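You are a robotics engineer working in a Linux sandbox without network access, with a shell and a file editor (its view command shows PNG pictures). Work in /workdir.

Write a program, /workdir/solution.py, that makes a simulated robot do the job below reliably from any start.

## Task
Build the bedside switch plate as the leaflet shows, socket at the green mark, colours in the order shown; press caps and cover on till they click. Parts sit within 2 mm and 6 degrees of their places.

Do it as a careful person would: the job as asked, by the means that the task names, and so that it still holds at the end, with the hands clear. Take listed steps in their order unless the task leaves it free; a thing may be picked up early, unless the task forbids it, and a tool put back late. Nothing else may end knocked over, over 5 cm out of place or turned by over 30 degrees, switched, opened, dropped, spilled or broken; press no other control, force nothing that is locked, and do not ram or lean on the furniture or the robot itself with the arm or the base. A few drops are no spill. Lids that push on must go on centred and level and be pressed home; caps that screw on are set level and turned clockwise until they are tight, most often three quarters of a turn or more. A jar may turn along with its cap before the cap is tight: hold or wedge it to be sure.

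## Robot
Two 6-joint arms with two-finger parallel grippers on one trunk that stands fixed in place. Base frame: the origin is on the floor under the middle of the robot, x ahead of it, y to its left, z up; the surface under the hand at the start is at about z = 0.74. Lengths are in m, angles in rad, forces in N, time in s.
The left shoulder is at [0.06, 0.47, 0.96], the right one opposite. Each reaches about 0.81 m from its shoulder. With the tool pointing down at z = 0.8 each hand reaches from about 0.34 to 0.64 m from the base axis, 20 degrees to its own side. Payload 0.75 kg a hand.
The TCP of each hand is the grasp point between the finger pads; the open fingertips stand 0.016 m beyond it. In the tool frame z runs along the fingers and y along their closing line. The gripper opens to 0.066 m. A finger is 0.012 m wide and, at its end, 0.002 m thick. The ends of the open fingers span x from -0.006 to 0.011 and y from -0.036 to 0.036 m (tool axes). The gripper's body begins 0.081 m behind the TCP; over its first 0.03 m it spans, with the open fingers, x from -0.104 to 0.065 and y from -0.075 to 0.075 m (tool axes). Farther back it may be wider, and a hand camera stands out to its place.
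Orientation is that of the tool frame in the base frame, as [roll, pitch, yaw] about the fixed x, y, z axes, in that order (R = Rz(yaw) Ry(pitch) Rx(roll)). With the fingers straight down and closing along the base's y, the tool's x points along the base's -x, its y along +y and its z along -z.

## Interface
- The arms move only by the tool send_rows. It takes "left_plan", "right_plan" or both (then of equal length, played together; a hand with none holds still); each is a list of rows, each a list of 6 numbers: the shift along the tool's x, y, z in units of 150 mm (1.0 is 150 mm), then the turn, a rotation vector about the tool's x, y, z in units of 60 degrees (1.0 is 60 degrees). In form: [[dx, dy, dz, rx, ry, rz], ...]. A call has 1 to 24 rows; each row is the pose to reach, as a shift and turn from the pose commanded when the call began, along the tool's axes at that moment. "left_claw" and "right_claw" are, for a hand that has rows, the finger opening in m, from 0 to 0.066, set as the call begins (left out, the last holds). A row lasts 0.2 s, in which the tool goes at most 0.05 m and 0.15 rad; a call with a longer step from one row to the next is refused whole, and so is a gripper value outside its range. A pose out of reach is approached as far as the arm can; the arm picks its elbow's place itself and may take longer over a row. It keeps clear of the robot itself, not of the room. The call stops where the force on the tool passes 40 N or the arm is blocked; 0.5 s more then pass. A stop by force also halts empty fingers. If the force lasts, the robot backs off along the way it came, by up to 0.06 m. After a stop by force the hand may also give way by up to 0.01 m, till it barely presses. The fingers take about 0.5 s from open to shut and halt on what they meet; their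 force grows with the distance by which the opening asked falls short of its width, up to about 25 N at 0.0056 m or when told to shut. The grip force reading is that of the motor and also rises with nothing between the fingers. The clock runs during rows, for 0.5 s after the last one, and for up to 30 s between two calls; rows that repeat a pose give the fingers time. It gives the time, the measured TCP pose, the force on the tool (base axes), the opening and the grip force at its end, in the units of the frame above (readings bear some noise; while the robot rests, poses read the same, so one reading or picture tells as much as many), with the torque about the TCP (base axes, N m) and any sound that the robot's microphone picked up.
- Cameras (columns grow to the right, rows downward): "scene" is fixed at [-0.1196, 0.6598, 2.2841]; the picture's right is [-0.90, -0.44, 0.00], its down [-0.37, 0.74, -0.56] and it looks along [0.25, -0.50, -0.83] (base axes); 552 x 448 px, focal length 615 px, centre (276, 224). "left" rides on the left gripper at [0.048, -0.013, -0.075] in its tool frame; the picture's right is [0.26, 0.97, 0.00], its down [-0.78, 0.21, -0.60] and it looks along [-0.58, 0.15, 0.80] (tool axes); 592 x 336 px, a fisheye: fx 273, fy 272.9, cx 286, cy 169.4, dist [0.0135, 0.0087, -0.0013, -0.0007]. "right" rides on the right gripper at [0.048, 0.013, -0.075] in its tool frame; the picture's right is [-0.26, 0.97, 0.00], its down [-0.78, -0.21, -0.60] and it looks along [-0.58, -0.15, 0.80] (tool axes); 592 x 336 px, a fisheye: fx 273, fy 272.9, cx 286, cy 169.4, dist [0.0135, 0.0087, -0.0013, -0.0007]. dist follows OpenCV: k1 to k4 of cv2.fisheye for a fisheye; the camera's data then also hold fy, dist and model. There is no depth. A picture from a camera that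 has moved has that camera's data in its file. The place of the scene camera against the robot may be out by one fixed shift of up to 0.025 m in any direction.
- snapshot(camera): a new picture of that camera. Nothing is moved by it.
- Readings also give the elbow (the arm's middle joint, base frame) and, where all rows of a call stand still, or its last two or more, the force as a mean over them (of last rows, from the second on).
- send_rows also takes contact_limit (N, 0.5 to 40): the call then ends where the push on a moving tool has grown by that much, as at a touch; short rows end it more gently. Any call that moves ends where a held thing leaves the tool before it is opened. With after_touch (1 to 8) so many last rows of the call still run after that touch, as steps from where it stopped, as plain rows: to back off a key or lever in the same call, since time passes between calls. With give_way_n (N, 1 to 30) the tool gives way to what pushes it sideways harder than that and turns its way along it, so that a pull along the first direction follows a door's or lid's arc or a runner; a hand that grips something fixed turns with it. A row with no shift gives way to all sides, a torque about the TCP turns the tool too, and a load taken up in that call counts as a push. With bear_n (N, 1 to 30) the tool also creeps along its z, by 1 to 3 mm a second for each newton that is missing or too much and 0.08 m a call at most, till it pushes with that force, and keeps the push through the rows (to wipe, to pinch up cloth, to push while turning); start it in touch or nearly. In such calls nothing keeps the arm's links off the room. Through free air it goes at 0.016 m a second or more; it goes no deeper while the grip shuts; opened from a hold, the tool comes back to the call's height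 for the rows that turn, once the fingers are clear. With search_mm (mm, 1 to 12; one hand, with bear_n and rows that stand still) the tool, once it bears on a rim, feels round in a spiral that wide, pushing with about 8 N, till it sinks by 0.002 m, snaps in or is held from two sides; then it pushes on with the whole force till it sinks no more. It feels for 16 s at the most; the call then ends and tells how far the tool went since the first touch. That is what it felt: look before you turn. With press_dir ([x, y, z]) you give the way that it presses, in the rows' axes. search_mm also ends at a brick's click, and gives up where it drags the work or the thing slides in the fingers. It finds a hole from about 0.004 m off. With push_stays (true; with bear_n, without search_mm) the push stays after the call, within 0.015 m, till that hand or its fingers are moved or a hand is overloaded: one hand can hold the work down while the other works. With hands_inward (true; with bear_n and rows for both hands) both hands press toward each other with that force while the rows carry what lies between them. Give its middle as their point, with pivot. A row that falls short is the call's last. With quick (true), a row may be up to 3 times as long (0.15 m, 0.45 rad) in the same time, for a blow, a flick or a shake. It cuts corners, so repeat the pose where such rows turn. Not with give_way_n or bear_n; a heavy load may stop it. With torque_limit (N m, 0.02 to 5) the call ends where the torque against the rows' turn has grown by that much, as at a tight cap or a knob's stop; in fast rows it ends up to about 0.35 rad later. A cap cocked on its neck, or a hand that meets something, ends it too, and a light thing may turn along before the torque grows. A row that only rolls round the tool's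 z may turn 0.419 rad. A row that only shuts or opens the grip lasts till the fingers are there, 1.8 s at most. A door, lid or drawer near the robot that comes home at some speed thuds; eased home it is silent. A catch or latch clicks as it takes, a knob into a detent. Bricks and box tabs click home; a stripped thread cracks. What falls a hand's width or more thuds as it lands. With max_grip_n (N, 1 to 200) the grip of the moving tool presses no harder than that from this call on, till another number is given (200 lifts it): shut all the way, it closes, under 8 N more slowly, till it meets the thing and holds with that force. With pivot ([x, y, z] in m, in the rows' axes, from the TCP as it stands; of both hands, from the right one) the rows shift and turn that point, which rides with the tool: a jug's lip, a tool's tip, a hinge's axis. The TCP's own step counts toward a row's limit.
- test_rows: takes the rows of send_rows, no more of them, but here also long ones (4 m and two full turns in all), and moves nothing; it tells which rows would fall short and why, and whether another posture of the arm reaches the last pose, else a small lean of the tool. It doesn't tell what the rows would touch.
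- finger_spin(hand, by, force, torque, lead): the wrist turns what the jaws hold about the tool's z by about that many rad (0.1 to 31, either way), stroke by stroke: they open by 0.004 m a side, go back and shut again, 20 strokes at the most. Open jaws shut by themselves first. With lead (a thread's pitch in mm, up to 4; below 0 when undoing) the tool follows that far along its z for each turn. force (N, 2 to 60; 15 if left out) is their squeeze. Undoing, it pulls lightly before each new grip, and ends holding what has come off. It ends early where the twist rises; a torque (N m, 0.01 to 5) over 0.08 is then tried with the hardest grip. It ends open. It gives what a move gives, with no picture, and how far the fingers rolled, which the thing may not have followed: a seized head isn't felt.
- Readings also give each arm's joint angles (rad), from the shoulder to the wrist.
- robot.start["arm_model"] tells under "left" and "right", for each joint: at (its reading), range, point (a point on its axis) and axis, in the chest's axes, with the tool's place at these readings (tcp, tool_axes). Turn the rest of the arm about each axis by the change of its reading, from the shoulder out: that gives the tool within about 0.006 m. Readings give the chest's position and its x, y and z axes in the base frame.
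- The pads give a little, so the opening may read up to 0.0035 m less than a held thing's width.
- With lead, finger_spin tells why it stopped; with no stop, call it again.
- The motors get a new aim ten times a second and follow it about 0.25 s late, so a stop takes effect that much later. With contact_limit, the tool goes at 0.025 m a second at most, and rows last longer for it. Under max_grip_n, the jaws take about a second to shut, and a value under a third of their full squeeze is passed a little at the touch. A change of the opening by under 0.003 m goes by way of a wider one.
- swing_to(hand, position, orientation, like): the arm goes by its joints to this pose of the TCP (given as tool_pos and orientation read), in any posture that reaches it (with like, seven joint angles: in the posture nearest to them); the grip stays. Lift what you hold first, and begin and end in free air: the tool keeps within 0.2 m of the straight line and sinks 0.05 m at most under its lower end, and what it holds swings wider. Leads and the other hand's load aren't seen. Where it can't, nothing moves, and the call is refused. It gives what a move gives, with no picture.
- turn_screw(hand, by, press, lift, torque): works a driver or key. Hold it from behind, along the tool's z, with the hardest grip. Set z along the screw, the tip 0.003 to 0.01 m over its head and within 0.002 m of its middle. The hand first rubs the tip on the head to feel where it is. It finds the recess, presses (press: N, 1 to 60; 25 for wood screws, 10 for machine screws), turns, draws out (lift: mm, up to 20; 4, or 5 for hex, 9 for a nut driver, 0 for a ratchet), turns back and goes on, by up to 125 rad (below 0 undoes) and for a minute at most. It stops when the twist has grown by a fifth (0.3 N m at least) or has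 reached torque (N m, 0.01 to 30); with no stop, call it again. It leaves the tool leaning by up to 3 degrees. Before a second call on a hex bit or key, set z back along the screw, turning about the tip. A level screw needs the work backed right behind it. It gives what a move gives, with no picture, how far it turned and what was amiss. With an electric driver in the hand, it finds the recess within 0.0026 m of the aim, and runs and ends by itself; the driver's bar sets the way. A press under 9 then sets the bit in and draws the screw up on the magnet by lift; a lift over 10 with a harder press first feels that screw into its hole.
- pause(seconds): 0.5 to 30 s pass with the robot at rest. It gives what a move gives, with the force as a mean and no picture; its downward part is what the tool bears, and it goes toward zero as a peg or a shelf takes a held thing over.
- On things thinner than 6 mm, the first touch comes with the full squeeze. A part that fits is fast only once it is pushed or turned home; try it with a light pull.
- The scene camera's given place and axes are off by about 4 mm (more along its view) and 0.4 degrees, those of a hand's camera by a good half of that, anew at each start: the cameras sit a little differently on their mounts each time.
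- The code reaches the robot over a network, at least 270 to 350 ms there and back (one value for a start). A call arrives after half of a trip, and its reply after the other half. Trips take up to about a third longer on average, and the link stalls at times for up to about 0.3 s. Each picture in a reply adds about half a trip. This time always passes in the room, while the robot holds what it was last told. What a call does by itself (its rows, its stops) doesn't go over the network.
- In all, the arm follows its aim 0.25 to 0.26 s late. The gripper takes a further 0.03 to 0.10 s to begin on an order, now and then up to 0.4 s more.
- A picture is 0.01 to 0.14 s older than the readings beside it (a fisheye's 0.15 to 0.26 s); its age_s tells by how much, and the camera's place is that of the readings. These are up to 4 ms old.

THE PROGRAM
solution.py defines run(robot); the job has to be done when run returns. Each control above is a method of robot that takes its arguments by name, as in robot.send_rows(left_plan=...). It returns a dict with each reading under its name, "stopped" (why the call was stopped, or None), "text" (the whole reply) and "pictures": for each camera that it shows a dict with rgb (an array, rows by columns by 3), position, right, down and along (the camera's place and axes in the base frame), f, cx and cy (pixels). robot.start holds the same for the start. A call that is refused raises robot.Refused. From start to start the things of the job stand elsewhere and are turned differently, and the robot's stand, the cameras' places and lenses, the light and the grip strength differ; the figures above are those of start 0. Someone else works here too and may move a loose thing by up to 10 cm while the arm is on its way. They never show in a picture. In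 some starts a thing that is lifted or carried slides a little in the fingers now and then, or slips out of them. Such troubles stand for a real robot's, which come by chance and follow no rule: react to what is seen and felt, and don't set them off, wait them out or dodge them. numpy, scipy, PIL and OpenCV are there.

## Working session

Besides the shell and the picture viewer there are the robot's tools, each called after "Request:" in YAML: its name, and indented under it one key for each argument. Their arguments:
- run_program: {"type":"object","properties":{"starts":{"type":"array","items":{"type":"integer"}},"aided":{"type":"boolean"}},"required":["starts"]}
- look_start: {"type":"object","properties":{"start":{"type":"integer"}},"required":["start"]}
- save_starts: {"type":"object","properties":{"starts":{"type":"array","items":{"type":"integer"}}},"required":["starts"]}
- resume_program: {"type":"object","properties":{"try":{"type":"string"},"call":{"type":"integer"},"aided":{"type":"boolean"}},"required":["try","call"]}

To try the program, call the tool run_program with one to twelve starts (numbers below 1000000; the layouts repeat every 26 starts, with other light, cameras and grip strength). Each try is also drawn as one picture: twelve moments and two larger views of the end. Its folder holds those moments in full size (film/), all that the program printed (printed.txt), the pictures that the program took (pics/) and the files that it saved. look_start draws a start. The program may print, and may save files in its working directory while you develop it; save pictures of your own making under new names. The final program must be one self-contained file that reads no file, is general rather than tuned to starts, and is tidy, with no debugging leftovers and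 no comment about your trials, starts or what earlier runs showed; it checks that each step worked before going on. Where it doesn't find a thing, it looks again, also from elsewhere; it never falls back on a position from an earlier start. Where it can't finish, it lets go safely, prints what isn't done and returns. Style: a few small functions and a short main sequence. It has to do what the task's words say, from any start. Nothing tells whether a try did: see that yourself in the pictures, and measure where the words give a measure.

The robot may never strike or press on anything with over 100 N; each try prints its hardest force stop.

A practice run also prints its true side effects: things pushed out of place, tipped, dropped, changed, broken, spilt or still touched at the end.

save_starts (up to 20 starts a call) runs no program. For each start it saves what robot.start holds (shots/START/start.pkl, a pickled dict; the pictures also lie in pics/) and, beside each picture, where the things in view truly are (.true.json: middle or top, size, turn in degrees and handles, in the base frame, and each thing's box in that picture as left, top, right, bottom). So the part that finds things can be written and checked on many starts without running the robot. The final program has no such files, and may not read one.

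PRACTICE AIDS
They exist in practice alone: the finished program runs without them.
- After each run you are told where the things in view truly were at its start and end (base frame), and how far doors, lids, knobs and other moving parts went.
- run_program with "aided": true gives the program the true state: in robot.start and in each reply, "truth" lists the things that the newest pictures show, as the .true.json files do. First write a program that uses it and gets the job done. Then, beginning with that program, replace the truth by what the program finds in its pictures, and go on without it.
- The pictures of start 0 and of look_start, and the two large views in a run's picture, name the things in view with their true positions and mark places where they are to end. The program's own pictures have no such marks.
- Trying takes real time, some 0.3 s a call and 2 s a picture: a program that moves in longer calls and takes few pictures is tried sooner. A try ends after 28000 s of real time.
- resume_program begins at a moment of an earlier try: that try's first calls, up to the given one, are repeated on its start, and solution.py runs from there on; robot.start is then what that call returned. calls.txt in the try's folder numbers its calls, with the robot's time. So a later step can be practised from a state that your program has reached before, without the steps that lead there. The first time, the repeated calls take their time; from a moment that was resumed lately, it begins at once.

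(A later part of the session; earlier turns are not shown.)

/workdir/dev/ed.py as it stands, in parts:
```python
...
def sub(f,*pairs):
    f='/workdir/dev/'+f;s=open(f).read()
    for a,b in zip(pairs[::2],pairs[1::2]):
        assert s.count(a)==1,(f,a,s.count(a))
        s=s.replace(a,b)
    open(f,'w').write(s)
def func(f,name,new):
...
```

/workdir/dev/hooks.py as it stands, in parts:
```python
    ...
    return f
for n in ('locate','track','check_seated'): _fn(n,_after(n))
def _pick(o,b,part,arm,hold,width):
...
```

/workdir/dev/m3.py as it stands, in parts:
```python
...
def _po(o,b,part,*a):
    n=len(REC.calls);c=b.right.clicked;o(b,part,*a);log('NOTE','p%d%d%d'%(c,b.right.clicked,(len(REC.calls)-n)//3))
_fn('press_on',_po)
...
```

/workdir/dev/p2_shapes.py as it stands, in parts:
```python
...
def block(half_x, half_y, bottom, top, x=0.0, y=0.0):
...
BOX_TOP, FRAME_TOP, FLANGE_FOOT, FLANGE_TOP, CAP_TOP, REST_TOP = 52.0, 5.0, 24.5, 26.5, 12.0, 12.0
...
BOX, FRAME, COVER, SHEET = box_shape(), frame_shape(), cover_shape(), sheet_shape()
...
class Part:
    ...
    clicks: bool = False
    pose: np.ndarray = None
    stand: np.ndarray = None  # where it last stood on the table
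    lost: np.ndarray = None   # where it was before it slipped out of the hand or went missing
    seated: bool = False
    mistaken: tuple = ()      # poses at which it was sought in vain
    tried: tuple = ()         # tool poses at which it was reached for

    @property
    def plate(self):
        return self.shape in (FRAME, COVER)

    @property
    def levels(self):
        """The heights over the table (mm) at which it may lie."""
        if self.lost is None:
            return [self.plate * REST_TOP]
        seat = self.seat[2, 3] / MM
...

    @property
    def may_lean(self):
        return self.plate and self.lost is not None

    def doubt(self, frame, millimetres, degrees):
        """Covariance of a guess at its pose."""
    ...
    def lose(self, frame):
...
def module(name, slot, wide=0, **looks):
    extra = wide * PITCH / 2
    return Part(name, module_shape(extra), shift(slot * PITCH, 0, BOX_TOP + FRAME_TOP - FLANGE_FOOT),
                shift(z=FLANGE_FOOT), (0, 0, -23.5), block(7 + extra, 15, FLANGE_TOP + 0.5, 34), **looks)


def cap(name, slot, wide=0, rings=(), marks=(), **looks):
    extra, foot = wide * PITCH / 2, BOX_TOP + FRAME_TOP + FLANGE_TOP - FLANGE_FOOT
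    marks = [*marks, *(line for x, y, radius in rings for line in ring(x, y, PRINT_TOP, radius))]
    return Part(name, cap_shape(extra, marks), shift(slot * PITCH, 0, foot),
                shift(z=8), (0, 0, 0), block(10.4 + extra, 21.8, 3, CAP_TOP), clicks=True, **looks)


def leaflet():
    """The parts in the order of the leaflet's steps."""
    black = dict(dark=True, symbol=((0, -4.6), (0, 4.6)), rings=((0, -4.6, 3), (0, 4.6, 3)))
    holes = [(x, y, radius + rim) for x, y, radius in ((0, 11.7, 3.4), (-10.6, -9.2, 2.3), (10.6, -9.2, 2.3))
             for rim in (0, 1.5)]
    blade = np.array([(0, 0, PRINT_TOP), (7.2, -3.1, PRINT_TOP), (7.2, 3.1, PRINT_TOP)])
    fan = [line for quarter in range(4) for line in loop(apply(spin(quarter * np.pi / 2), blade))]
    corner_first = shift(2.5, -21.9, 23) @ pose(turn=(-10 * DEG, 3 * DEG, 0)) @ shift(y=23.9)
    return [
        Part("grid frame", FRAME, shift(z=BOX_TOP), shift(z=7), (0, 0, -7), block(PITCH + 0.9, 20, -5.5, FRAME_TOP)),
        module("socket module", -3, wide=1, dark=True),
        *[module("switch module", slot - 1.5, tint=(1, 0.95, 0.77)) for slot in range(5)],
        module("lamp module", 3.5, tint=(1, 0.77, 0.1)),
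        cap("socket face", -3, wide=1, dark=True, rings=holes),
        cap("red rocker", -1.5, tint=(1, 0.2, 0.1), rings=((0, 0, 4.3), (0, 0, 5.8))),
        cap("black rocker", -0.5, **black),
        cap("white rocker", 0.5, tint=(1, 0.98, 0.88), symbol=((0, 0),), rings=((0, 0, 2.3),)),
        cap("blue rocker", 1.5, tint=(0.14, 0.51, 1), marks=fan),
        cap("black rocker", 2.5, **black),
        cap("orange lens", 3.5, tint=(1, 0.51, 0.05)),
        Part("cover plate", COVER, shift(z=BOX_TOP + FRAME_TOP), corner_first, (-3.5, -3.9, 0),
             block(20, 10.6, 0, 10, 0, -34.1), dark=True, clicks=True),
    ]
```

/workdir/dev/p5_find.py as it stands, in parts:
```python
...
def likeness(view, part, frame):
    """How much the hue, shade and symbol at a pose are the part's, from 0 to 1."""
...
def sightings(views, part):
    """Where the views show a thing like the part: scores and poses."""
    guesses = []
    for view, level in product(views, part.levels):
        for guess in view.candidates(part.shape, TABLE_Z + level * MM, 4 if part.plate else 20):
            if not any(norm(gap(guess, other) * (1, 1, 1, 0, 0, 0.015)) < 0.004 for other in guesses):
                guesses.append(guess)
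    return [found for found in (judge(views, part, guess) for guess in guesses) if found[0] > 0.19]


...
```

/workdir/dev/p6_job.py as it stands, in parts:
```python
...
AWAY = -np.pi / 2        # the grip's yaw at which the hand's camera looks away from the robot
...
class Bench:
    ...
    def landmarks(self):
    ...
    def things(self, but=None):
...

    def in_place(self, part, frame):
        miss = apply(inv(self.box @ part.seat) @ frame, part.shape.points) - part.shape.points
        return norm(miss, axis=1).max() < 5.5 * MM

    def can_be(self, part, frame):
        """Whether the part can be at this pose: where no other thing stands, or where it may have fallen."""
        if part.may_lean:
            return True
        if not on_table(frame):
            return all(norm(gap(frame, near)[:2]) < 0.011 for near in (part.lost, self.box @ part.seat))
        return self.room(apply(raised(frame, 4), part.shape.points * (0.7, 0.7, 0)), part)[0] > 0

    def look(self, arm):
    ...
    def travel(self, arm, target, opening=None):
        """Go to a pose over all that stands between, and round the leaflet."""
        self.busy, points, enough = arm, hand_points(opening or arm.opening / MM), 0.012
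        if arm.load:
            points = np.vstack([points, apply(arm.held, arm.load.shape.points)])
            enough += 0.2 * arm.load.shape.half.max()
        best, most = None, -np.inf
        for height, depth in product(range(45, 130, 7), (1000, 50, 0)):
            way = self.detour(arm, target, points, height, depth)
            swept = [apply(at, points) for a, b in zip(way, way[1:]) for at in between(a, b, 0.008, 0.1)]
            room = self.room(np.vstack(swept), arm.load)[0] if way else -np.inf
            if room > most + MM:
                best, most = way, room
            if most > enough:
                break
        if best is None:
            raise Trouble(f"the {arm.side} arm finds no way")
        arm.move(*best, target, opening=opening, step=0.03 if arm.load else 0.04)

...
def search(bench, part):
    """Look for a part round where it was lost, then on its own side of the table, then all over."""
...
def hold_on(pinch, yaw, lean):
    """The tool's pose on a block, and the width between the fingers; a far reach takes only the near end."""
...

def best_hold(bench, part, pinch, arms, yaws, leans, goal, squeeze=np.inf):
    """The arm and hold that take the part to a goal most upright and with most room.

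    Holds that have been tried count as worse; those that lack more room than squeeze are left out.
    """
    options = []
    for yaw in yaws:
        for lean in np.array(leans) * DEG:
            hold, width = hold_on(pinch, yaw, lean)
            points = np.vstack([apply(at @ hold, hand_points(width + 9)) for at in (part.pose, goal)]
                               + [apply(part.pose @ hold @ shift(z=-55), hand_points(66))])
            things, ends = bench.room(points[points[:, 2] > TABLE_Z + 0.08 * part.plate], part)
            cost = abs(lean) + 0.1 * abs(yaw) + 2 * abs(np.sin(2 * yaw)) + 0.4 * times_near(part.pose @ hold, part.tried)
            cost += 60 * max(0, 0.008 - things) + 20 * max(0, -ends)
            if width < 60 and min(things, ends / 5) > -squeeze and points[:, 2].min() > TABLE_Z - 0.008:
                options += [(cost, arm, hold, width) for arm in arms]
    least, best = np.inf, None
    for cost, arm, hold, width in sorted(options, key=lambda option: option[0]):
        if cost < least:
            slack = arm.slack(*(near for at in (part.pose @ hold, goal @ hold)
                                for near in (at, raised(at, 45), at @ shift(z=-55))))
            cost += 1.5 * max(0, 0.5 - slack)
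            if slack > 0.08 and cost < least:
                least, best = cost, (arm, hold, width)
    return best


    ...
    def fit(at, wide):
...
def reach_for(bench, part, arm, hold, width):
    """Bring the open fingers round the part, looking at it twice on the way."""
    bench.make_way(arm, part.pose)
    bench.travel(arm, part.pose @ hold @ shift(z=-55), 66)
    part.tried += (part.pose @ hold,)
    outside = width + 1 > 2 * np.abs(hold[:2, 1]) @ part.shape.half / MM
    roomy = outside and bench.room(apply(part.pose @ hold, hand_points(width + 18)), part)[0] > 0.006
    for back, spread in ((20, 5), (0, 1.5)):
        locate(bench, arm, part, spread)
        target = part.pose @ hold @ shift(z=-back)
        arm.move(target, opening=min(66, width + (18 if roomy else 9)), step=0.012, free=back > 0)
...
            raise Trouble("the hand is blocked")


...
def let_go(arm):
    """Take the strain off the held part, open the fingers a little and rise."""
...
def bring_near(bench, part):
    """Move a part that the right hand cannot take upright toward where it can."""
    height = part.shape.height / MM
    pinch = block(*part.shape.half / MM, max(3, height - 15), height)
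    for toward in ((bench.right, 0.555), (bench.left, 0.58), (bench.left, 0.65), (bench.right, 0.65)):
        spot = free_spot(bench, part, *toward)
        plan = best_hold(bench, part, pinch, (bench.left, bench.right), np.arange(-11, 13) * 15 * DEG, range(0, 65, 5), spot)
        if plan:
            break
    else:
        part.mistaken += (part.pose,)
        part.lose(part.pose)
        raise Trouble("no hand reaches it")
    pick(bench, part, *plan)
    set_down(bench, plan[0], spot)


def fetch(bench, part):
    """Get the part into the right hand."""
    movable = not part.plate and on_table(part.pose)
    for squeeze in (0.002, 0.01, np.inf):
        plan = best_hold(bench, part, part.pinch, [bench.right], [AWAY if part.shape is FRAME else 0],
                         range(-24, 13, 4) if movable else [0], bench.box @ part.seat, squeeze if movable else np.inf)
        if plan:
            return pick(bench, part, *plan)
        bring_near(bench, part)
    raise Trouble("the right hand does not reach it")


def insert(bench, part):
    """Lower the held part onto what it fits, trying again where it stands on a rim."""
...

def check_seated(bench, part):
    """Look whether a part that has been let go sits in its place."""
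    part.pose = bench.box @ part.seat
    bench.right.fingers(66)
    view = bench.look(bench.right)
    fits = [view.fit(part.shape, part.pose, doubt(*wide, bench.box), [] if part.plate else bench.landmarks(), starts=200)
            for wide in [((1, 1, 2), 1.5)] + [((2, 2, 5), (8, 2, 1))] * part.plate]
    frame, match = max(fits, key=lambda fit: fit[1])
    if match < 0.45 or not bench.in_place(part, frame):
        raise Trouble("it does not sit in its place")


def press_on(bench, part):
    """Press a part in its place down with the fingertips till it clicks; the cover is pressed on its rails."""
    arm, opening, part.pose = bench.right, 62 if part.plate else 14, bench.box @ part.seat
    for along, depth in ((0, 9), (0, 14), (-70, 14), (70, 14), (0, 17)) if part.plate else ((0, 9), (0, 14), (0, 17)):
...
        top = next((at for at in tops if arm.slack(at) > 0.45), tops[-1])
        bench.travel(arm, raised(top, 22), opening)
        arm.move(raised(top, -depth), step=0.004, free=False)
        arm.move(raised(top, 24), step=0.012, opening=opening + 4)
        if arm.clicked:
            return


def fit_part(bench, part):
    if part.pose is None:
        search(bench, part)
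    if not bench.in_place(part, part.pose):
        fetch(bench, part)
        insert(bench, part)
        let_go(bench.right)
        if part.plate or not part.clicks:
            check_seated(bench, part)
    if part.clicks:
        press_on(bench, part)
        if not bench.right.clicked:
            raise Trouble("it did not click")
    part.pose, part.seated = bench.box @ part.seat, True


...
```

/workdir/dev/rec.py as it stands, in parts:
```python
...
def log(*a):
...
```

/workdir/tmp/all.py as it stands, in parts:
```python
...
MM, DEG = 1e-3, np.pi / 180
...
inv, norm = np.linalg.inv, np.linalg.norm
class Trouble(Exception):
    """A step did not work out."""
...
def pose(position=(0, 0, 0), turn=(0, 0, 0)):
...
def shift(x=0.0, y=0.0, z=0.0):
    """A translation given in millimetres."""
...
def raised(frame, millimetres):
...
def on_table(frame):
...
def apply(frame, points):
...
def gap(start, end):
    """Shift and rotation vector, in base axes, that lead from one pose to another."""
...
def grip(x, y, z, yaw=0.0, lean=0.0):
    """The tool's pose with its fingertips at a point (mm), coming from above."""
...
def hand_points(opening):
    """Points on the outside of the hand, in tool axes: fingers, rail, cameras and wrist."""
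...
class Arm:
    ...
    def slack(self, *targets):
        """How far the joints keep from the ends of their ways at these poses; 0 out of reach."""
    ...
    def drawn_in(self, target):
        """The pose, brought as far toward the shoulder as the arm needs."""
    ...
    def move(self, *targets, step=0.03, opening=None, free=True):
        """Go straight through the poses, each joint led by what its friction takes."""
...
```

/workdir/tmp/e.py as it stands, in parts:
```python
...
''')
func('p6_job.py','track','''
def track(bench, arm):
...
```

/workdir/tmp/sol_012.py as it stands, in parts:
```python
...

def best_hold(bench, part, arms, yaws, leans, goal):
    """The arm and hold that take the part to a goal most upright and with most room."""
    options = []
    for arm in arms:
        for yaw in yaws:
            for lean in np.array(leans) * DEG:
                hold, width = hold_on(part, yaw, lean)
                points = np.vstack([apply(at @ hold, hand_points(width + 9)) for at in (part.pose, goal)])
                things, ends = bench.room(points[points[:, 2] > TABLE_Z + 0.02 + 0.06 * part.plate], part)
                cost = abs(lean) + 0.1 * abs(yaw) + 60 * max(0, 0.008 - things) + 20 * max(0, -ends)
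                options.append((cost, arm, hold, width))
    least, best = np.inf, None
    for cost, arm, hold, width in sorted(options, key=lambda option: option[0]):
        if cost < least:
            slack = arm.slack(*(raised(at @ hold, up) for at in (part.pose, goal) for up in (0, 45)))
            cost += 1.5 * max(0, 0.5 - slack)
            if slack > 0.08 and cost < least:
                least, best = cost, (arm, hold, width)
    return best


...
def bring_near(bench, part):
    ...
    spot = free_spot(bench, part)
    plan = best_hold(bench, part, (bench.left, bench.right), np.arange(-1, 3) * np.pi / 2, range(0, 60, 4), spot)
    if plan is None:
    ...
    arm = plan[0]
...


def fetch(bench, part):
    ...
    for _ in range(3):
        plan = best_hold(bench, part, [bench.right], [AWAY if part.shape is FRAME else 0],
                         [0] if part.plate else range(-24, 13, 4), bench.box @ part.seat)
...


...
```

```bash
cd /workdir/dev && python3 - <<'EOF'
from ed import *
sub('p2_shapes.py',
"(0, 0, -23.5), block(7 + extra, 15, FLANGE_TOP + 0.5, 34)","(0, 0, -5), block(10.9 + extra, 22.05, 13, FLANGE_TOP)",
"21.8, 3, CAP_TOP), clicks","21.8, 2, CAP_TOP), clicks",
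"shift(2.5, -21.9, 23)","shift(2.5, -21.9, 24)",
"(-3.5, -3.9, 0)","(-6.5, -5.5, 0)",
'''    @property
    def levels(self):
        """The heights over the table (mm) at which it may lie."""
        if self.lost is None:
            return [self.plate * REST_TOP]
        seat = self.seat[2, 3] / MM
        return [3, 16, 32, seat + 8] if self.plate else [0, seat + 1, seat + self.entry[2, 3] / MM]

''','')
sub('p5_find.py',"product(views, part.levels)","product(views, (3, 16, 32, BOX_TOP + 10) if part.may_lean else [part.plate * REST_TOP])")
sub('p6_job.py',
'''    def in_place(self, part, frame):
        miss = apply(inv(self.box @ part.seat) @ frame, part.shape.points) - part.shape.points
        return norm(miss, axis=1).max() < 5.5 * MM

''','',
'''        """Whether the part can be at this pose: where no other thing stands, or where it may have fallen."""
        if part.may_lean:
            return True
        if not on_table(frame):
            return all(norm(gap(frame, near)[:2]) < 0.011 for near in (part.lost, self.box @ part.seat))
        return self''','''        """Whether the part can be at this pose; only a fallen plate lies over other things."""
        return part.may_lean or self''',
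'''    outside = width + 1 > 2 * np.abs(hold[:2, 1]) @ part.shape.half / MM
    roomy = outside and''','''    roomy = not part.plate and''',
'''    height = part.shape.height / MM
    pinch = block(*part.shape.half / MM, max(3, height - 15), height)
''','',
"best_hold(bench, part, pinch, (bench.left","best_hold(bench, part, (bench.left",
"best_hold(bench, part, part.pinch, [bench.right]","best_hold(bench, part, [bench.right]",
"def best_hold(bench, part, pinch, arms","def best_hold(bench, part, arms",
"hold, width = hold_on(pinch, yaw, lean)","hold, width = hold_on(part.pinch, yaw, lean)",
'''    movable = not part.plate and on_table(part.pose)
''','''    if part.pose is None:
        search(bench, part)
    movable = not part.plate
''')
func('p6_job.py','check_seated','''
def inspect(bench, part):
    """Look how a part that has been let go over its place lies, from that place; None if it is not there."""
    arm, part.pose = bench.right, bench.box @ part.seat
    station = grip(0, -45, 70, AWAY) if part.plate else grip(15, 0, part.shape.height / MM + 40, 0, 6 * DEG)
    bench.travel(arm, arm.drawn_in(part.pose @ station), 66)
    view = bench.look(arm)
    guesses = [np.eye(4)] + [shift(x, y, 7) @ pose(turn=(-0.05 * y, 0.01 * x, 0))
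                             for x, y in product((-5, 0, 5), repeat=2) if part.plate]
    fits = [view.fit(part.shape, part.pose @ guess, doubt(wide, (wide, 1, 1), bench.box), [] if part.plate else bench.landmarks())
            for guess in guesses for wide in (1.5, 4)]
    frame, match = max(fits, key=lambda fit: fit[1])
    return inv(part.pose) @ frame if match > 0.55 and likeness(view, part, frame) > 0.2 else None


def nudge(bench, cover, lie):
    """Push the cover by its low edge till the opposite rail drops off the caps."""
    arm, seat, half = bench.right, bench.box @ cover.seat, cover.shape.half
    low = lie[:2, 3] + lie[:2, 2] * half
    side = np.sign(low) * (np.abs(low) == np.abs(low).max())
    start, end = (seat @ grip(*side * (half / MM + out), -1, 0, 6 * DEG) for out in (20 + np.abs(lie[:2, 3]) / MM, 3))
    bench.travel(arm, arm.drawn_in(raised(start, 35)), 0)
    arm.move(start, step=0.012)
    arm.move(end, step=0.003, free=False)
    arm.move(start, arm.drawn_in(raised(start, 35)), step=0.012)


def settle(bench, part):
    """Whether a part that has been let go lies in its place; the cover is helped there."""
    for _ in range(5):
        lie = inspect(bench, part)
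        if lie is not None and norm(apply(lie, part.shape.points) - part.shape.points, axis=1).max() < 5.5 * MM:
            return True
        if lie is None or part.shape is not COVER:
            break
        nudge(bench, part, lie)
    part.lose(part.pose)
    return False
''')
func('p6_job.py','press_on','''
def press_on(bench, part):
    """Press a part down with the fingertips, the cover on its rails; tells whether it went home."""
    arm, opening, part.pose = bench.right, 62 if part.plate else 14, bench.box @ part.seat
    for along, depth in ((0, 9), (0, 14), (-70, 14), (70, 14), (0, 17)) if part.plate else ((0, 8), (0, 13), (0, 17)):
        tops = [part.pose @ grip(along, 0, part.shape.height / MM, 0, lean * DEG) for lean in (0, 6, 12)]
        top = next((at for at in tops if arm.slack(at) > 0.45), tops[-1])
        bench.travel(arm, raised(top, 22), opening)
        arm.move(raised(top, -depth), step=0.004, free=False)
        level = abs(gap(top, arm.tool)[2]) < 4 * MM
        arm.move(raised(top, 24), step=0.012, opening=opening + 4)
        if arm.clicked or not (level and part.clicks):
            return arm.clicked or level
    return False
''')
func('p6_job.py','fit_part','''
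def fit_part(bench, part):
    over_place = part.pose is None and part.lost is not None and norm(gap(part.lost, bench.box @ part.seat)[:2]) < 0.04
    if not (over_place and settle(bench, part)):
        fetch(bench, part)
        insert(bench, part)
        let_go(bench.right)
        if part.plate and not settle(bench, part):
            raise Trouble("it does not lie in its place")
    if part.shape is not FRAME and not press_on(bench, part):
        raise Trouble("it does not go home")
    part.seated = True
''')
sub('p6_job.py',"hand_points(opening or arm.opening / MM)","hand_points(max(opening or 0, arm.opening / MM))")
EOF
cd ..; sed -i "s/for n in ('locate','track','check_seated'): _fn(n,_after(n))/for n,m in (('locate','locate'),('track','track'),('inspect','check_seated')): _fn(n,_after(m))/" dev/hooks.py
python3 - <<'EOF'
import sys;sys.path.insert(0,'/workdir/dev')
from ed import *
sub('m3.py',"c=b.right.clicked;o(b,part,*a);log('NOTE','p%d%d%d'%(c,b.right.clicked,(len(REC.calls)-n)//3))","c=b.right.clicked;r=o(b,part,*a);log('NOTE','p%d%d%d'%(c,r,(len(REC.calls)-n)//3));return r")
EOF
dev/build.sh m3; seq 0 19|xargs -P2 -n2 python3 tmp/dry.py 2>&1 | cut -c1-190 | head -24; for d in runs/021* runs/017*; do grep -B3 "NOTE p011" $d/dev.txt | grep -A1 snap | grep move | sed -E 's/.*miss \[\S+ \S+ (\S+).*/\1/' | tr '\n' ' '; done
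```

```text
1343 solution.py
0 31s cl47@1 16 r0 l40 r0 r0 l0 r0 r0 l0 r0 r0 l10 r0 r0 l5 r0 r0 l5 r0 r0 l25 r0 r0 r0 r0 r0 r12 r8 r0 r0 r0 []
2 31s cl26@6 16 r0 l20 r0 r0 r0 r0 r0 l0 l0 r0 l0 l0 r0 l0 l0 r0 l25 r0 r0 l10 r0 r0 r0 r0 r0 r0 r24 r0 r0 r0 []
1 30s cl20@8 16 r0 l45 r0 r0 r5 r0 r0 l0 r0 r0 l0 l0 r0 l0 l0 r0 l0 l0 r0 l20 r0 r0 r12 r4 r0 r0 r0 r0 r0 r0 []
3 32s cl59@1 16 r0 l55 r0 r12 r20 r0 r4 l25 r0 r0 l25 r0 r0 l25 r0 r0 l25 r0 r0 l35 r0 r0 r12 r0 r0 r0 r16 r0 r0 r0 []
4 32s cl39@6 16 r0 l15 r0 r0 l0 r0 r0 l0 l0 r0 l0 l0 r0 l0 l0 r0 l45 r0 r0 r25 r0 r0 r0 r0 r0 r8 r8 r0 r0 r0 []
6 33s cl24@12 16 r0 l40 r0 r0 l0 r0 r0 l0 l0 r0 l0 r0 r0 l0 l0 r0 l0 l0 r0 r25 r0 r0 r0 r12 r0 r0 r25 r0 r0 r0 r0 []
5 31s cl57@8 16 r0 l0 r0 r0 r15 r0 r0 l0 r0 r0 l5 r0 r0 l10 r0 r0 l10 r0 r0 r25 r0 r0 r0 r0 r0 r4 r4 r0 r0 r0 []
7 31s cl22@12 16 r0 l30 r0 r0 r5 r0 r0 l0 r0 r0 l0 l0 r0 l0 l0 r0 l25 r0 r0 l30 r0 r0 r0 r0 r0 r0 r8 r0 r0 r0 []
8 32s cl14@6 16 r0 l0 l0 r0 r5 r0 r0 l0 l0 r0 l0 l0 r0 l0 l0 r0 l45 r0 r0 l35 r0 r0 r4 r4 r0 r0 r12 r0 r0 r0 []
10 32s cl13@12 16 r0 l15 r0 r0 r20 r0 r0 l0 r0 r0 l0 l0 r0 l5 r0 r0 l35 r0 r0 l0 r0 r0 r0 r0 r0 r0 r10 r0 r0 r0 r0 []
9 31s cl39@10 16 r0 l50 r0 r0 r10 r0 r0 l0 l0 r0 l0 l0 r0 l0 l0 r0 l25 r0 r0 l45 r0 r0 r0 r12 r0 r12 r0 r0 r0 r0 []
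11 32s cl25@8 16 r0 l45 r0 r0 r10 r0 r0 l0 r0 r0 l10 r0 r0 l5 r0 r0 l30 r0 r0 l30 r0 r0 r12 r0 r0 r12 r0 r0 r0 r0 []
12 32s cl25@8 16 r0 l25 r0 r12 r20 r0 r4 l25 r0 r0 l20 r0 r0 l25 r0 r0 l20 r0 r0 l45 r0 r0 r25 r12 r0 r0 r4 r0 r0 r0 r0 []
14 36s cl4@12 16 r0 l45 r0 r0 l20 r0 r0 r10 r0 r0 l0 r0 r0 l0 r0 r0 l30 r0 r0 r45 r0 r0 r15 r0 r0 r0 r4 r0 r0 r0 r0 r0 []
13 30s cl41@10 16 r0 l10 l0 r0 r10 r0 r0 l0 l0 r0 l0 l0 r0 l0 l0 r0 l0 l0 r0 l30 r0 r0 r0 r0 r0 r4 r24 r0 r0 r0 []
15 31s cl20@10 16 r0 l25 r0 r0 r5 r0 r0 l0 r0 r0 l5 r0 r0 l5 r0 r0 l0 r0 r0 l45 r0 r0 r4 r0 r8 r0 r0 r0 r0 r0 []
16 30s cl22@8 16 r0 l15 r0 r0 r10 r0 r0 l0 r0 r0 l5 r0 r0 l5 r0 r0 l10 r0 r0 r25 r0 r0 r0 r0 r0 r0 r24 r0 r0 r0 []
18 31s cl26@8 16 r0 l35 r0 r0 r0 r0 r0 l0 r0 r0 l0 l0 r0 l0 l0 r0 l0 l0 r0 r15 r0 r0 r0 r8 r0 r0 r0 r0 r0 r0 []
17 31s cl42@10 16 r0 l20 r0 r0 r0 r0 r0 l0 l0 r0 l0 l0 r0 l0 l0 r0 l0 l0 r0 r20 r0 r0 r0 r0 r0 r12 r0 r0 r0 r0 []
19 31s cl39@10 16 r0 l15 l0 r0 r10 r0 r0 l0 r0 r0 l0 l0 r0 l0 l0 r0 l30 r0 r0 r25 r0 r0 r0 r4 r0 r0 r8 r0 r0 r0 []
10.2 10.1 10.5 9.6 9.9 10.0 9.7 9.6 10.0 10.0 10.9 9.9 10.4 10.4 9.6 9.9 9.5 9.4 9.5 9.4 9.5 9.4 10.2 9.8 10.1 10.0 9.7 9.3 10.0 10.0 9.7 9.3 10.0 9.4 9.1 9.2 9.3 9.7 9.3 9.1 9.5 10.1 9.5 9.7 9.7 9.9 9.7 9.9 9.8 10.4 9.6 9.7 9.6 9.8 10.7 10.1 10.1 9.4 9.6 9.5 9.8 10.1 10.3 10.3 10.2 10.2 10.2 11.0 9.6 9.6 9.0 9.4 9.4 9.4 9.6 
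```

```bash
cd /workdir && wc -l dev/p*.py && cat dev/p6_job.py
```

```text
   95 dev/p1_base.py
  185 dev/p2_shapes.py
  178 dev/p3_view.py
  212 dev/p4_arm.py
  102 dev/p5_find.py
  455 dev/p6_job.py
 1227 total

# ---------------------------------------------------------------- the job

WORK_HALF_WIDTH = 0.42   # the hands keep within this of the box, along the row
AWAY = -np.pi / 2        # the grip's yaw at which the hand's camera looks away from the robot
SLIDES = [((0.25, 0.2, 0.4), 0.2),   # how far a part may have moved in the fingers (mm, degrees)
          ((0.7, 0.3, 2.5), 0.3), ((2, 0.5, 3), (1, 5, 1))]


class Bench:
    """The two arms, the box and what is known of the parts."""

    def __init__(self, robot):
        self.left, self.right = Arm(robot, "left"), Arm(robot, "right")
        self.parts, self.box = leaflet(), None
        self.fixed = []                          # shapes and poses of the box, the leaflet and the rests
        self.busy = None                         # the arm that moved last
        self.troubles = Trouble, robot.Refused

    def landmarks(self):
        frame = self.parts[0]
        return [(BOX, self.box)] + [(FRAME, frame.pose)] * frame.seated

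    def things(self, but=None):
        return [(part.shape, part.pose) for part in self.parts if part.pose is not None and part is not but]

    def room(self, points, but=None):
        """How far the points keep from all things and from the work area's ends."""
        ends = WORK_HALF_WIDTH - np.abs(apply(inv(self.box), points)[..., 0]).max(-1)
        return clearance(points, self.things(but) + self.fixed), ends

    def can_be(self, part, frame):
        """Whether the part can be at this pose; only a fallen plate lies over other things."""
        return part.may_lean or self.room(apply(raised(frame, 4), part.shape.points * (0.7, 0.7, 0)), part)[0] > 0

    def look(self, arm):
        if arm.load:
            arm.load.pose = arm.tool @ arm.held
        frame = self.parts[0]
        return arm.look(self.landmarks(), self.things(but=frame if frame.seated else None))

    def detour(self, arm, target, points, height, depth):
        """A way with the hand's points above a height, and across no farther back than depth (mm)."""
        ends = [arm.drawn_in(raised(at, max(0, height - (apply(at, points)[:, 2].min() - TABLE_Z) / MM)))
                for at in (arm.tool, target)]
        beyond = [apply(inv(self.box), at[:3, 3])[1] - depth * MM for at in ends]
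        corners = ends[:1] + [pose(-by * self.box[:3, 1]) @ at for at, by in zip(ends, beyond) if by > 0] + ends[1:]
        legs = [arm.route(start, end) for start, end in zip(corners, corners[1:])]
        return sum(legs, []) if all(legs) else []

    def travel(self, arm, target, opening=None):
        """Go to a pose over all that stands between, and round the leaflet."""
        self.busy, points, enough = arm, hand_points(max(opening or 0, arm.opening / MM)), 0.012
        if arm.load:
            points = np.vstack([points, apply(arm.held, arm.load.shape.points)])
            enough += 0.2 * arm.load.shape.half.max()
        best, most = None, -np.inf
        for height, depth in product(range(45, 130, 7), (1000, 50, 0)):
            way = self.detour(arm, target, points, height, depth)
            swept = [apply(at, points) for a, b in zip(way, way[1:]) for at in between(a, b, 0.008, 0.1)]
            room = self.room(np.vstack(swept), arm.load)[0] if way else -np.inf
            if room > most + MM:
                best, most = way, room
            if most > enough:
                break
        if best is None:
            raise Trouble(f"the {arm.side} arm finds no way")
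        arm.move(*best, target, opening=opening, step=0.03 if arm.load else 0.04)

    def park(self, arm):
        place = (-410, -240, 170) if arm is self.left else (210, -110, 120)
        target = self.box @ grip(*place, AWAY if arm is self.left else -0.5)
        if norm(gap(arm.tool, target)[:3]) > 0.03:
            self.travel(arm, target, 66)

    def make_way(self, arm, place):
        """Park the other arm if it is near a place that this one goes to."""
        other = self.left if arm is self.right else self.right
        if other is self.left or norm(gap(other.tool, place)[:2]) < 0.4:
            self.park(other)


def calibrate(bench):
    """Find the box, which sets the frame for all else, and adjust both arms to it."""
    left, right = bench.left, bench.right
    left.anchor()
    right.anchor()
    left.move(grip(280, 180, 960, np.pi), step=0.04)
    seen, view = find_box(right, [grip(x, y, 970, np.pi) for x, y in ((432, -190), (400, -160), (480, -240), (380, -280))])
    level = about(right.tool[:3, 3] + (0, 0, 0.2), np.r_[0, 0, 0, np.cross(seen[:3, 2], (0, 0, 1))]) @ seen
    bench.box = pose((*level[:2, 3], TABLE_Z), (0, 0, yaw_of(level)))
    right.calibrate(view, bench.landmarks(), seen=seen)
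    right.calibrate(view, bench.landmarks())
    views = [view]
    for station in (grip(-150, -110, 165, AWAY), grip(0, -60, 120, AWAY), grip(190, -100, 165, AWAY), grip(90, 0, 110)):
        right.move(right.drawn_in(bench.box @ station), step=0.04)
        views.append(bench.look(right))
    bench.fixed = [(BOX, bench.box)] + find_sheet(views, bench.box)
    bench.park(right)
    seen, view = find_box(left, [grip(x, y, 950, 150 * DEG, lean * DEG)
                                 for x, y, lean in ((395, -40, 20), (385, -70, 30), (440, -30, 30))])
    left.calibrate(view, bench.landmarks(), seen=seen)
    left.calibrate(view, bench.landmarks())
    left.move(grip(400, 40, 860, 110 * DEG, 10 * DEG), step=0.04)
    bench.look(left)


def survey(bench, arm, parts, columns=(220, 310), rows=(-260, -180, -100, -20, 55)):
    """Look over an arm's side of the table and note where these parts stand."""
    side, views = -1 if arm is bench.left else 1, []
    for x, y in [(x, y) for row, y in enumerate(rows) for x in columns[::(-1) ** row]]:
        stations = [bench.box @ grip(side * x, y, 165, AWAY, lean * DEG) for lean in range(15 * (y > 0), 50, 5)]
        station = next((at for at in stations if arm.slack(at) > 0.15), None)
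        if station is not None and bench.room(apply(station, hand_points(66)))[0] > 0.012:
            bench.make_way(arm, station)
            bench.travel(arm, station, 66)
            views.append(bench.look(arm))
    found = [(score + 0.1 * (part.shape.half[0] > 0.02) - 0.15 * times_near(at, part.mistaken), at, name)
             for name, part in {part.name: part for part in parts}.items() for score, at in sightings(views, part)]
    for _, at, name in sorted(found, key=lambda sighting: -sighting[0]):
        part = next((part for part in parts if part.name == name and part.pose is None), None)
        if part and bench.can_be(part, at):
            part.pose = at
            if part.stand is None:
                part.stand = at
                bench.fixed += [(bar, at @ under) for bar, under in REST * part.plate]


def search(bench, part):
    """Look for a part round where it was lost, then on its own side of the table, then all over."""
    arms = (bench.right, bench.left) if part.clicks else (bench.left, bench.right)
    rounds = [(arm, grid) for grid in ((), ((110, 265), (-280, -215, -150, -85, -20, 45))) for arm in arms]
    if part.lost is not None:
        x, y, _ = apply(inv(bench.box), part.lost[:3, 3]) / MM
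        rounds.insert(0, (bench.right, ((x - 50, x + 50), (y - 100, y - 40))))
    for arm, grid in rounds:
        survey(bench, arm, [part], *grid)
        if part.pose is not None:
            return
    raise Trouble("it is nowhere to be seen")


def hold_on(pinch, yaw, lean):
    """The tool's pose on a block, and the width between the fingers; a far reach takes only the near end."""
    (x, y, _), size, heading = pinch.mean(1), np.ptp(pinch[:2], axis=1), np.array([np.cos(yaw), np.sin(yaw)])
    short = (lean > 42 * DEG) * (size @ np.abs(heading) / 2 - 7)
    return shift(*short * heading) @ grip(x, y, pinch[2, 0] + 4.8 * abs(np.sin(lean)), yaw, lean), size[::-1] @ np.abs(heading)


def best_hold(bench, part, arms, yaws, leans, goal, squeeze=np.inf):
    """The arm and hold that take the part to a goal most upright and with most room.

    Holds that have been tried count as worse; those that lack more room than squeeze are left out.
    """
    options = []
    for yaw in yaws:
        for lean in np.array(leans) * DEG:
            hold, width = hold_on(part.pinch, yaw, lean)
            points = np.vstack([apply(at @ hold, hand_points(width + 9)) for at in (part.pose, goal)]
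                               + [apply(part.pose @ hold @ shift(z=-55), hand_points(66))])
            things, ends = bench.room(points[points[:, 2] > TABLE_Z + 0.08 * part.plate], part)
            cost = abs(lean) + 0.1 * abs(yaw) + 2 * abs(np.sin(2 * yaw)) + 0.4 * times_near(part.pose @ hold, part.tried)
            cost += 60 * max(0, 0.008 - things) + 20 * max(0, -ends)
            if width < 60 and min(things, ends / 5) > -squeeze and points[:, 2].min() > TABLE_Z - 0.008:
                options += [(cost, arm, hold, width) for arm in arms]
    least, best = np.inf, None
    for cost, arm, hold, width in sorted(options, key=lambda option: option[0]):
        if cost < least:
            slack = arm.slack(*(near for at in (part.pose @ hold, goal @ hold)
                                for near in (at, raised(at, 45), at @ shift(z=-55))))
            cost += 1.5 * max(0, 0.5 - slack)
            if slack > 0.08 and cost < least:
                least, best = cost, (arm, hold, width)
    return best


def locate(bench, arm, part, spread):
    """Refine a loose part's pose from close by, and make sure that it is that part."""
    def fit(at, wide):
        return view.fit(part.shape, at, part.doubt(at, wide, wide), bench.things(but=part), starts=150)

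    view, expected = bench.look(arm), part.pose
    frame, match = fit(expected, spread)
    if spread > 2 and on_table(expected):
        fits = [fit(at, spread) for at in view.candidates(part.shape, expected[2, 3], 8)
                if norm(gap(at, expected)[:3]) < 2 * part.shape.half.max() and bench.can_be(part, at)]
        frame, _ = max(fits + [(frame, match)], key=lambda fit: fit[1] - norm(gap(expected, fit[0]) * (2, 2, 0, 0, 0, 0.1)))
        fits = [fit(frame @ spin(quarter * np.pi / 2), 1.5) for quarter in range(4)]
        frame, match = max(fits, key=lambda fit: fit[1] - 0.025 * abs(gap(bench.box, fit[0])[5]))
    part.pose = frame
    if match < 0.42 or likeness(view, part, frame) < 0.2:
        part.lose(expected)
    if part.pose is None or not times_near(frame, [expected]):
        part.mistaken += (expected,)
        raise Trouble("it is not where it was seen")


def track(bench, arm):
    """See how the part lies in the hand now; tells whether it was seen there."""
    if arm.opening < 4 * MM:
        raise Trouble("it slipped out of the fingers")
    view, shape = bench.look(arm), arm.load.shape
    expected = arm.tool @ arm.held
    view.claim(bench.landmarks(), [(shape, expected)])
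    fits = [view.fit(shape, expected, doubt(*slide, arm.tool), centre=(arm.tool @ TIPS)[:3, 3]) for slide in SLIDES]
    frame, match = max(fits, key=lambda fit: fit[1] - norm(gap(expected, fit[0]).reshape(2, 3), axis=1) @ (14, 1))
    if match > 0.35:
        arm.held = inv(arm.tool) @ frame
    return match > 0.35


def reach_for(bench, part, arm, hold, width):
    """Bring the open fingers round the part, looking at it twice on the way."""
    bench.make_way(arm, part.pose)
    bench.travel(arm, part.pose @ hold @ shift(z=-55), 66)
    part.tried += (part.pose @ hold,)
    roomy = not part.plate and bench.room(apply(part.pose @ hold, hand_points(width + 18)), part)[0] > 0.006
    for back, spread in ((20, 5), (0, 1.5)):
        locate(bench, arm, part, spread)
        target = part.pose @ hold @ shift(z=-back)
        arm.move(target, opening=min(66, width + (18 if roomy else 9)), step=0.012, free=back > 0)
        if gap(target, arm.tool)[2] > (11 if back else 7) * MM:
            raise Trouble("the hand is blocked")


def pick(bench, part, arm, hold, width):
    reach_for(bench, part, arm, hold, width)
    arm.fingers(0)
    if not 0.7 * width - 2 < arm.opening / MM < width + 1.5:
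        raise Trouble("the fingers did not close on it")
    arm.load, arm.clicked = part, False
    squared = spin((yaw_of(hold) + np.pi / 4) % (np.pi / 2) - np.pi / 4)
    arm.held = nudged(inv(hold), gap(inv(hold), inv(arm.tool) @ part.pose) * (1, 0, 1, 0, 1, 0)) @ squared
    if on_table(part.pose):
        part.stand = part.pose
    arm.move(raised(arm.tool, 12), step=0.012)
    if not track(bench, arm):
        raise Trouble("it is not seen in the hand")


def let_go(arm):
    """Take the strain off the held part, open the fingers a little and rise."""
    arm.move(arm.tool, free=False)
    arm.load.pose, arm.load = arm.tool @ arm.held, None
    arm.fingers(min(66, arm.opening / MM + 9))
    arm.move(raised(arm.tool, 12), raised(arm.tool, 12) @ shift(z=-20), step=0.012)


def set_down(bench, arm, spot):
    part = arm.load
    bench.travel(arm, raised(spot @ inv(arm.held), 12))
    track(bench, arm)
    arm.move(raised(spot @ inv(arm.held), -3), step=0.004, free=False)
    let_go(arm)
    part.pose = spot


def free_spot(bench, part, arm, reach):
    """A clear place near the part, no farther than reach from an arm's shoulder."""
    x, y = np.meshgrid(np.arange(-340, 340, 8), np.arange(-190, 120, 8))
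    spots = apply(bench.box, np.c_[x.ravel(), y.ravel(), np.zeros(x.size)] * MM)
    hold, width = hold_on(part.pinch, 0, 0)
    footprint = part.shape.points[::3] * (1, 1, 0) - (0, 0, 0.02)
    needed = np.vstack([footprint, apply(hold, hand_points(width))]) @ bench.box[:3, :3].T
    room = bench.room(spots[:, None] + needed, part)[0]
    stretch = norm((spots - arm.chain.pivots[1])[:, :2], axis=1)
    cost = norm(spots - part.pose[:3, 3], axis=1) + 20 * (0.022 - room).clip(0) + 20 * (stretch - reach).clip(0)
    return pose(spots[cost.argmin()], (0, 0, yaw_of(bench.box)))


def bring_near(bench, part):
    """Move a part that the right hand cannot take upright toward where it can."""
    for toward in ((bench.right, 0.555), (bench.left, 0.58), (bench.left, 0.65), (bench.right, 0.65)):
        spot = free_spot(bench, part, *toward)
        plan = best_hold(bench, part, (bench.left, bench.right), np.arange(-11, 13) * 15 * DEG, range(0, 65, 5), spot)
        if plan:
            break
    else:
        part.mistaken += (part.pose,)
        part.lose(part.pose)
        raise Trouble("no hand reaches it")
    pick(bench, part, *plan)
    set_down(bench, plan[0], spot)


def fetch(bench, part):
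    """Get the part into the right hand."""
    if part.pose is None:
        search(bench, part)
    movable = not part.plate
    for squeeze in (0.002, 0.01, np.inf):
        plan = best_hold(bench, part, [bench.right], [AWAY if part.shape is FRAME else 0],
                         range(-24, 13, 4) if movable else [0], bench.box @ part.seat, squeeze if movable else np.inf)
        if plan:
            return pick(bench, part, *plan)
        bring_near(bench, part)
    raise Trouble("the right hand does not reach it")


def insert(bench, part):
    """Lower the held part onto what it fits, trying again where it stands on a rim."""
    arm, seat = bench.right, bench.box @ part.seat
    bench.travel(arm, arm.drawn_in(raised(seat @ part.entry @ inv(arm.held), 30 if part.plate else 24)))
    track(bench, arm)
    for attempt in range(10):
        aside = 0.4 * np.sqrt(max(0, attempt - 1))
        mouth = seat @ shift(aside * np.cos(2.4 * attempt), aside * np.sin(2.4 * attempt)) @ part.entry
        for height in (12, 4):
            arm.move(raised(mouth @ inv(arm.held), height), step=0.004)
            track(bench, arm)
        arm.move(raised(mouth @ inv(arm.held), -6.5), step=0.003, free=False)
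        if arm.clicked or gap(mouth, arm.tool @ arm.held)[2] < -2.9 * MM:
            if any(part.stroke):
                arm.move(shift(*seat[:3, :3] @ part.stroke) @ arm.tool, step=0.004, free=False)
            return
    raise Trouble("it does not go in")


def inspect(bench, part):
    """Look how a part that has been let go over its place lies, from that place; None if it is not there."""
    arm, part.pose = bench.right, bench.box @ part.seat
    station = grip(0, -45, 70, AWAY) if part.plate else grip(15, 0, part.shape.height / MM + 40, 0, 6 * DEG)
    bench.travel(arm, arm.drawn_in(part.pose @ station), 66)
    view = bench.look(arm)
    guesses = [np.eye(4)] + [shift(x, y, 7) @ pose(turn=(-0.05 * y, 0.01 * x, 0))
                             for x, y in product((-5, 0, 5), repeat=2) if part.plate]
    fits = [view.fit(part.shape, part.pose @ guess, doubt(wide, (wide, 1, 1), bench.box), [] if part.plate else bench.landmarks())
            for guess in guesses for wide in (1.5, 4)]
    frame, match = max(fits, key=lambda fit: fit[1])
    return inv(part.pose) @ frame if match > 0.55 and likeness(view, part, frame) > 0.2 else None


def nudge(bench, cover, lie):
    """Push the cover by its low edge till the opposite rail drops off the caps."""
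    arm, seat, half = bench.right, bench.box @ cover.seat, cover.shape.half
    low = lie[:2, 3] + lie[:2, 2] * half
    side = np.sign(low) * (np.abs(low) == np.abs(low).max())
    start, end = (seat @ grip(*side * (half / MM + out), -1, 0, 6 * DEG) for out in (20 + np.abs(lie[:2, 3]) / MM, 3))
    bench.travel(arm, arm.drawn_in(raised(start, 35)), 0)
    arm.move(start, step=0.012)
    arm.move(end, step=0.003, free=False)
    arm.move(start, arm.drawn_in(raised(start, 35)), step=0.012)


def settle(bench, part):
    """Whether a part that has been let go lies in its place; the cover is helped there."""
    for _ in range(5):
        lie = inspect(bench, part)
        if lie is not None and norm(apply(lie, part.shape.points) - part.shape.points, axis=1).max() < 5.5 * MM:
            return True
        if lie is None or part.shape is not COVER:
            break
        nudge(bench, part, lie)
    part.lose(part.pose)
    return False


def press_on(bench, part):
    """Press a part down with the fingertips, the cover on its rails; tells whether it went home."""
    arm, opening, part.pose = bench.right, 62 if part.plate else 14, bench.box @ part.seat
    for along, depth in ((0, 9), (0, 14), (-70, 14), (70, 14), (0, 17)) if part.plate else ((0, 8), (0, 13), (0, 17)):
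        tops = [part.pose @ grip(along, 0, part.shape.height / MM, 0, lean * DEG) for lean in (0, 6, 12)]
        top = next((at for at in tops if arm.slack(at) > 0.45), tops[-1])
        bench.travel(arm, raised(top, 22), opening)
        arm.move(raised(top, -depth), step=0.004, free=False)
        level = abs(gap(top, arm.tool)[2]) < 4 * MM
        arm.move(raised(top, 24), step=0.012, opening=opening + 4)
        if arm.clicked or not (level and part.clicks):
            return arm.clicked or level
    return False


def fit_part(bench, part):
    over_place = part.pose is None and part.lost is not None and norm(gap(part.lost, bench.box @ part.seat)[:2]) < 0.04
    if not (over_place and settle(bench, part)):
        fetch(bench, part)
        insert(bench, part)
        let_go(bench.right)
        if part.plate and not settle(bench, part):
            raise Trouble("it does not lie in its place")
    if part.shape is not FRAME and not press_on(bench, part):
        raise Trouble("it does not go home")
    part.seated = True


def press_loosened(bench):
    """If something was heard to come loose, press all that clicks once more."""
    arm = bench.right
    if arm.popped:
        arm.popped = False
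        for part in bench.parts:
            if part.clicks and part.seated:
                arm.clicked = False
                press_on(bench, part)


def recover(bench):
    """Get the busy arm free and its hand empty; what it holds goes back where it stood, unless it is caught."""
    arm = bench.busy
    try:
        arm.fingers(0 if arm.load else min(66, arm.opening / MM + 9))
        if arm.load and arm.opening < 4 * MM:
            arm.load.lose(arm.tool @ arm.held)
            arm.load = None
        arm.lead = LEAD.copy()
        arm.move(arm.drawn_in(raised(arm.tool, 35 * (arm.tool[2, 3] < TABLE_Z + 0.13))), step=0.012, free=False)
        arm.anchor()
        if arm.load:
            set_down(bench, arm, arm.load.stand)
    finally:
        arm.load = None
        for part in bench.parts:
            if not (part.seated or part.pose is None or on_table(part.pose)):
                part.lose(part.pose)


def persist(bench, step, *arguments):
    """Do a step, starting it afresh a few times where it goes wrong."""
    for attempt in range(7):
        try:
            if attempt:
                recover(bench)
            return step(bench, *arguments)
        except bench.troubles as trouble:
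            last = trouble
    raise last


def withdraw(bench):
    """Empty the hands and take them away from the work."""
    if bench.busy.load:
        recover(bench)
    for arm in (bench.busy, bench.left, bench.right):
        bench.park(arm)
    bench.right.move(raised(bench.right.tool, 70))


def run(robot):
    bench = Bench(robot)
    try:
        calibrate(bench)
        persist(bench, survey, bench.left, [part for part in bench.parts if not part.clicks])
        persist(bench, survey, bench.right, [part for part in bench.parts if part.clicks])
        for part in bench.parts:
            persist(bench, fit_part, part)
            persist(bench, press_loosened)
    except bench.troubles as trouble:
        print(f"Not fitted: {', '.join(part.name for part in bench.parts if not part.seated)} ({trouble}).")
    try:
        if bench.busy:
            persist(bench, withdraw)
    except bench.troubles as trouble:
        print(f"The hands are not clear ({trouble}).")
```

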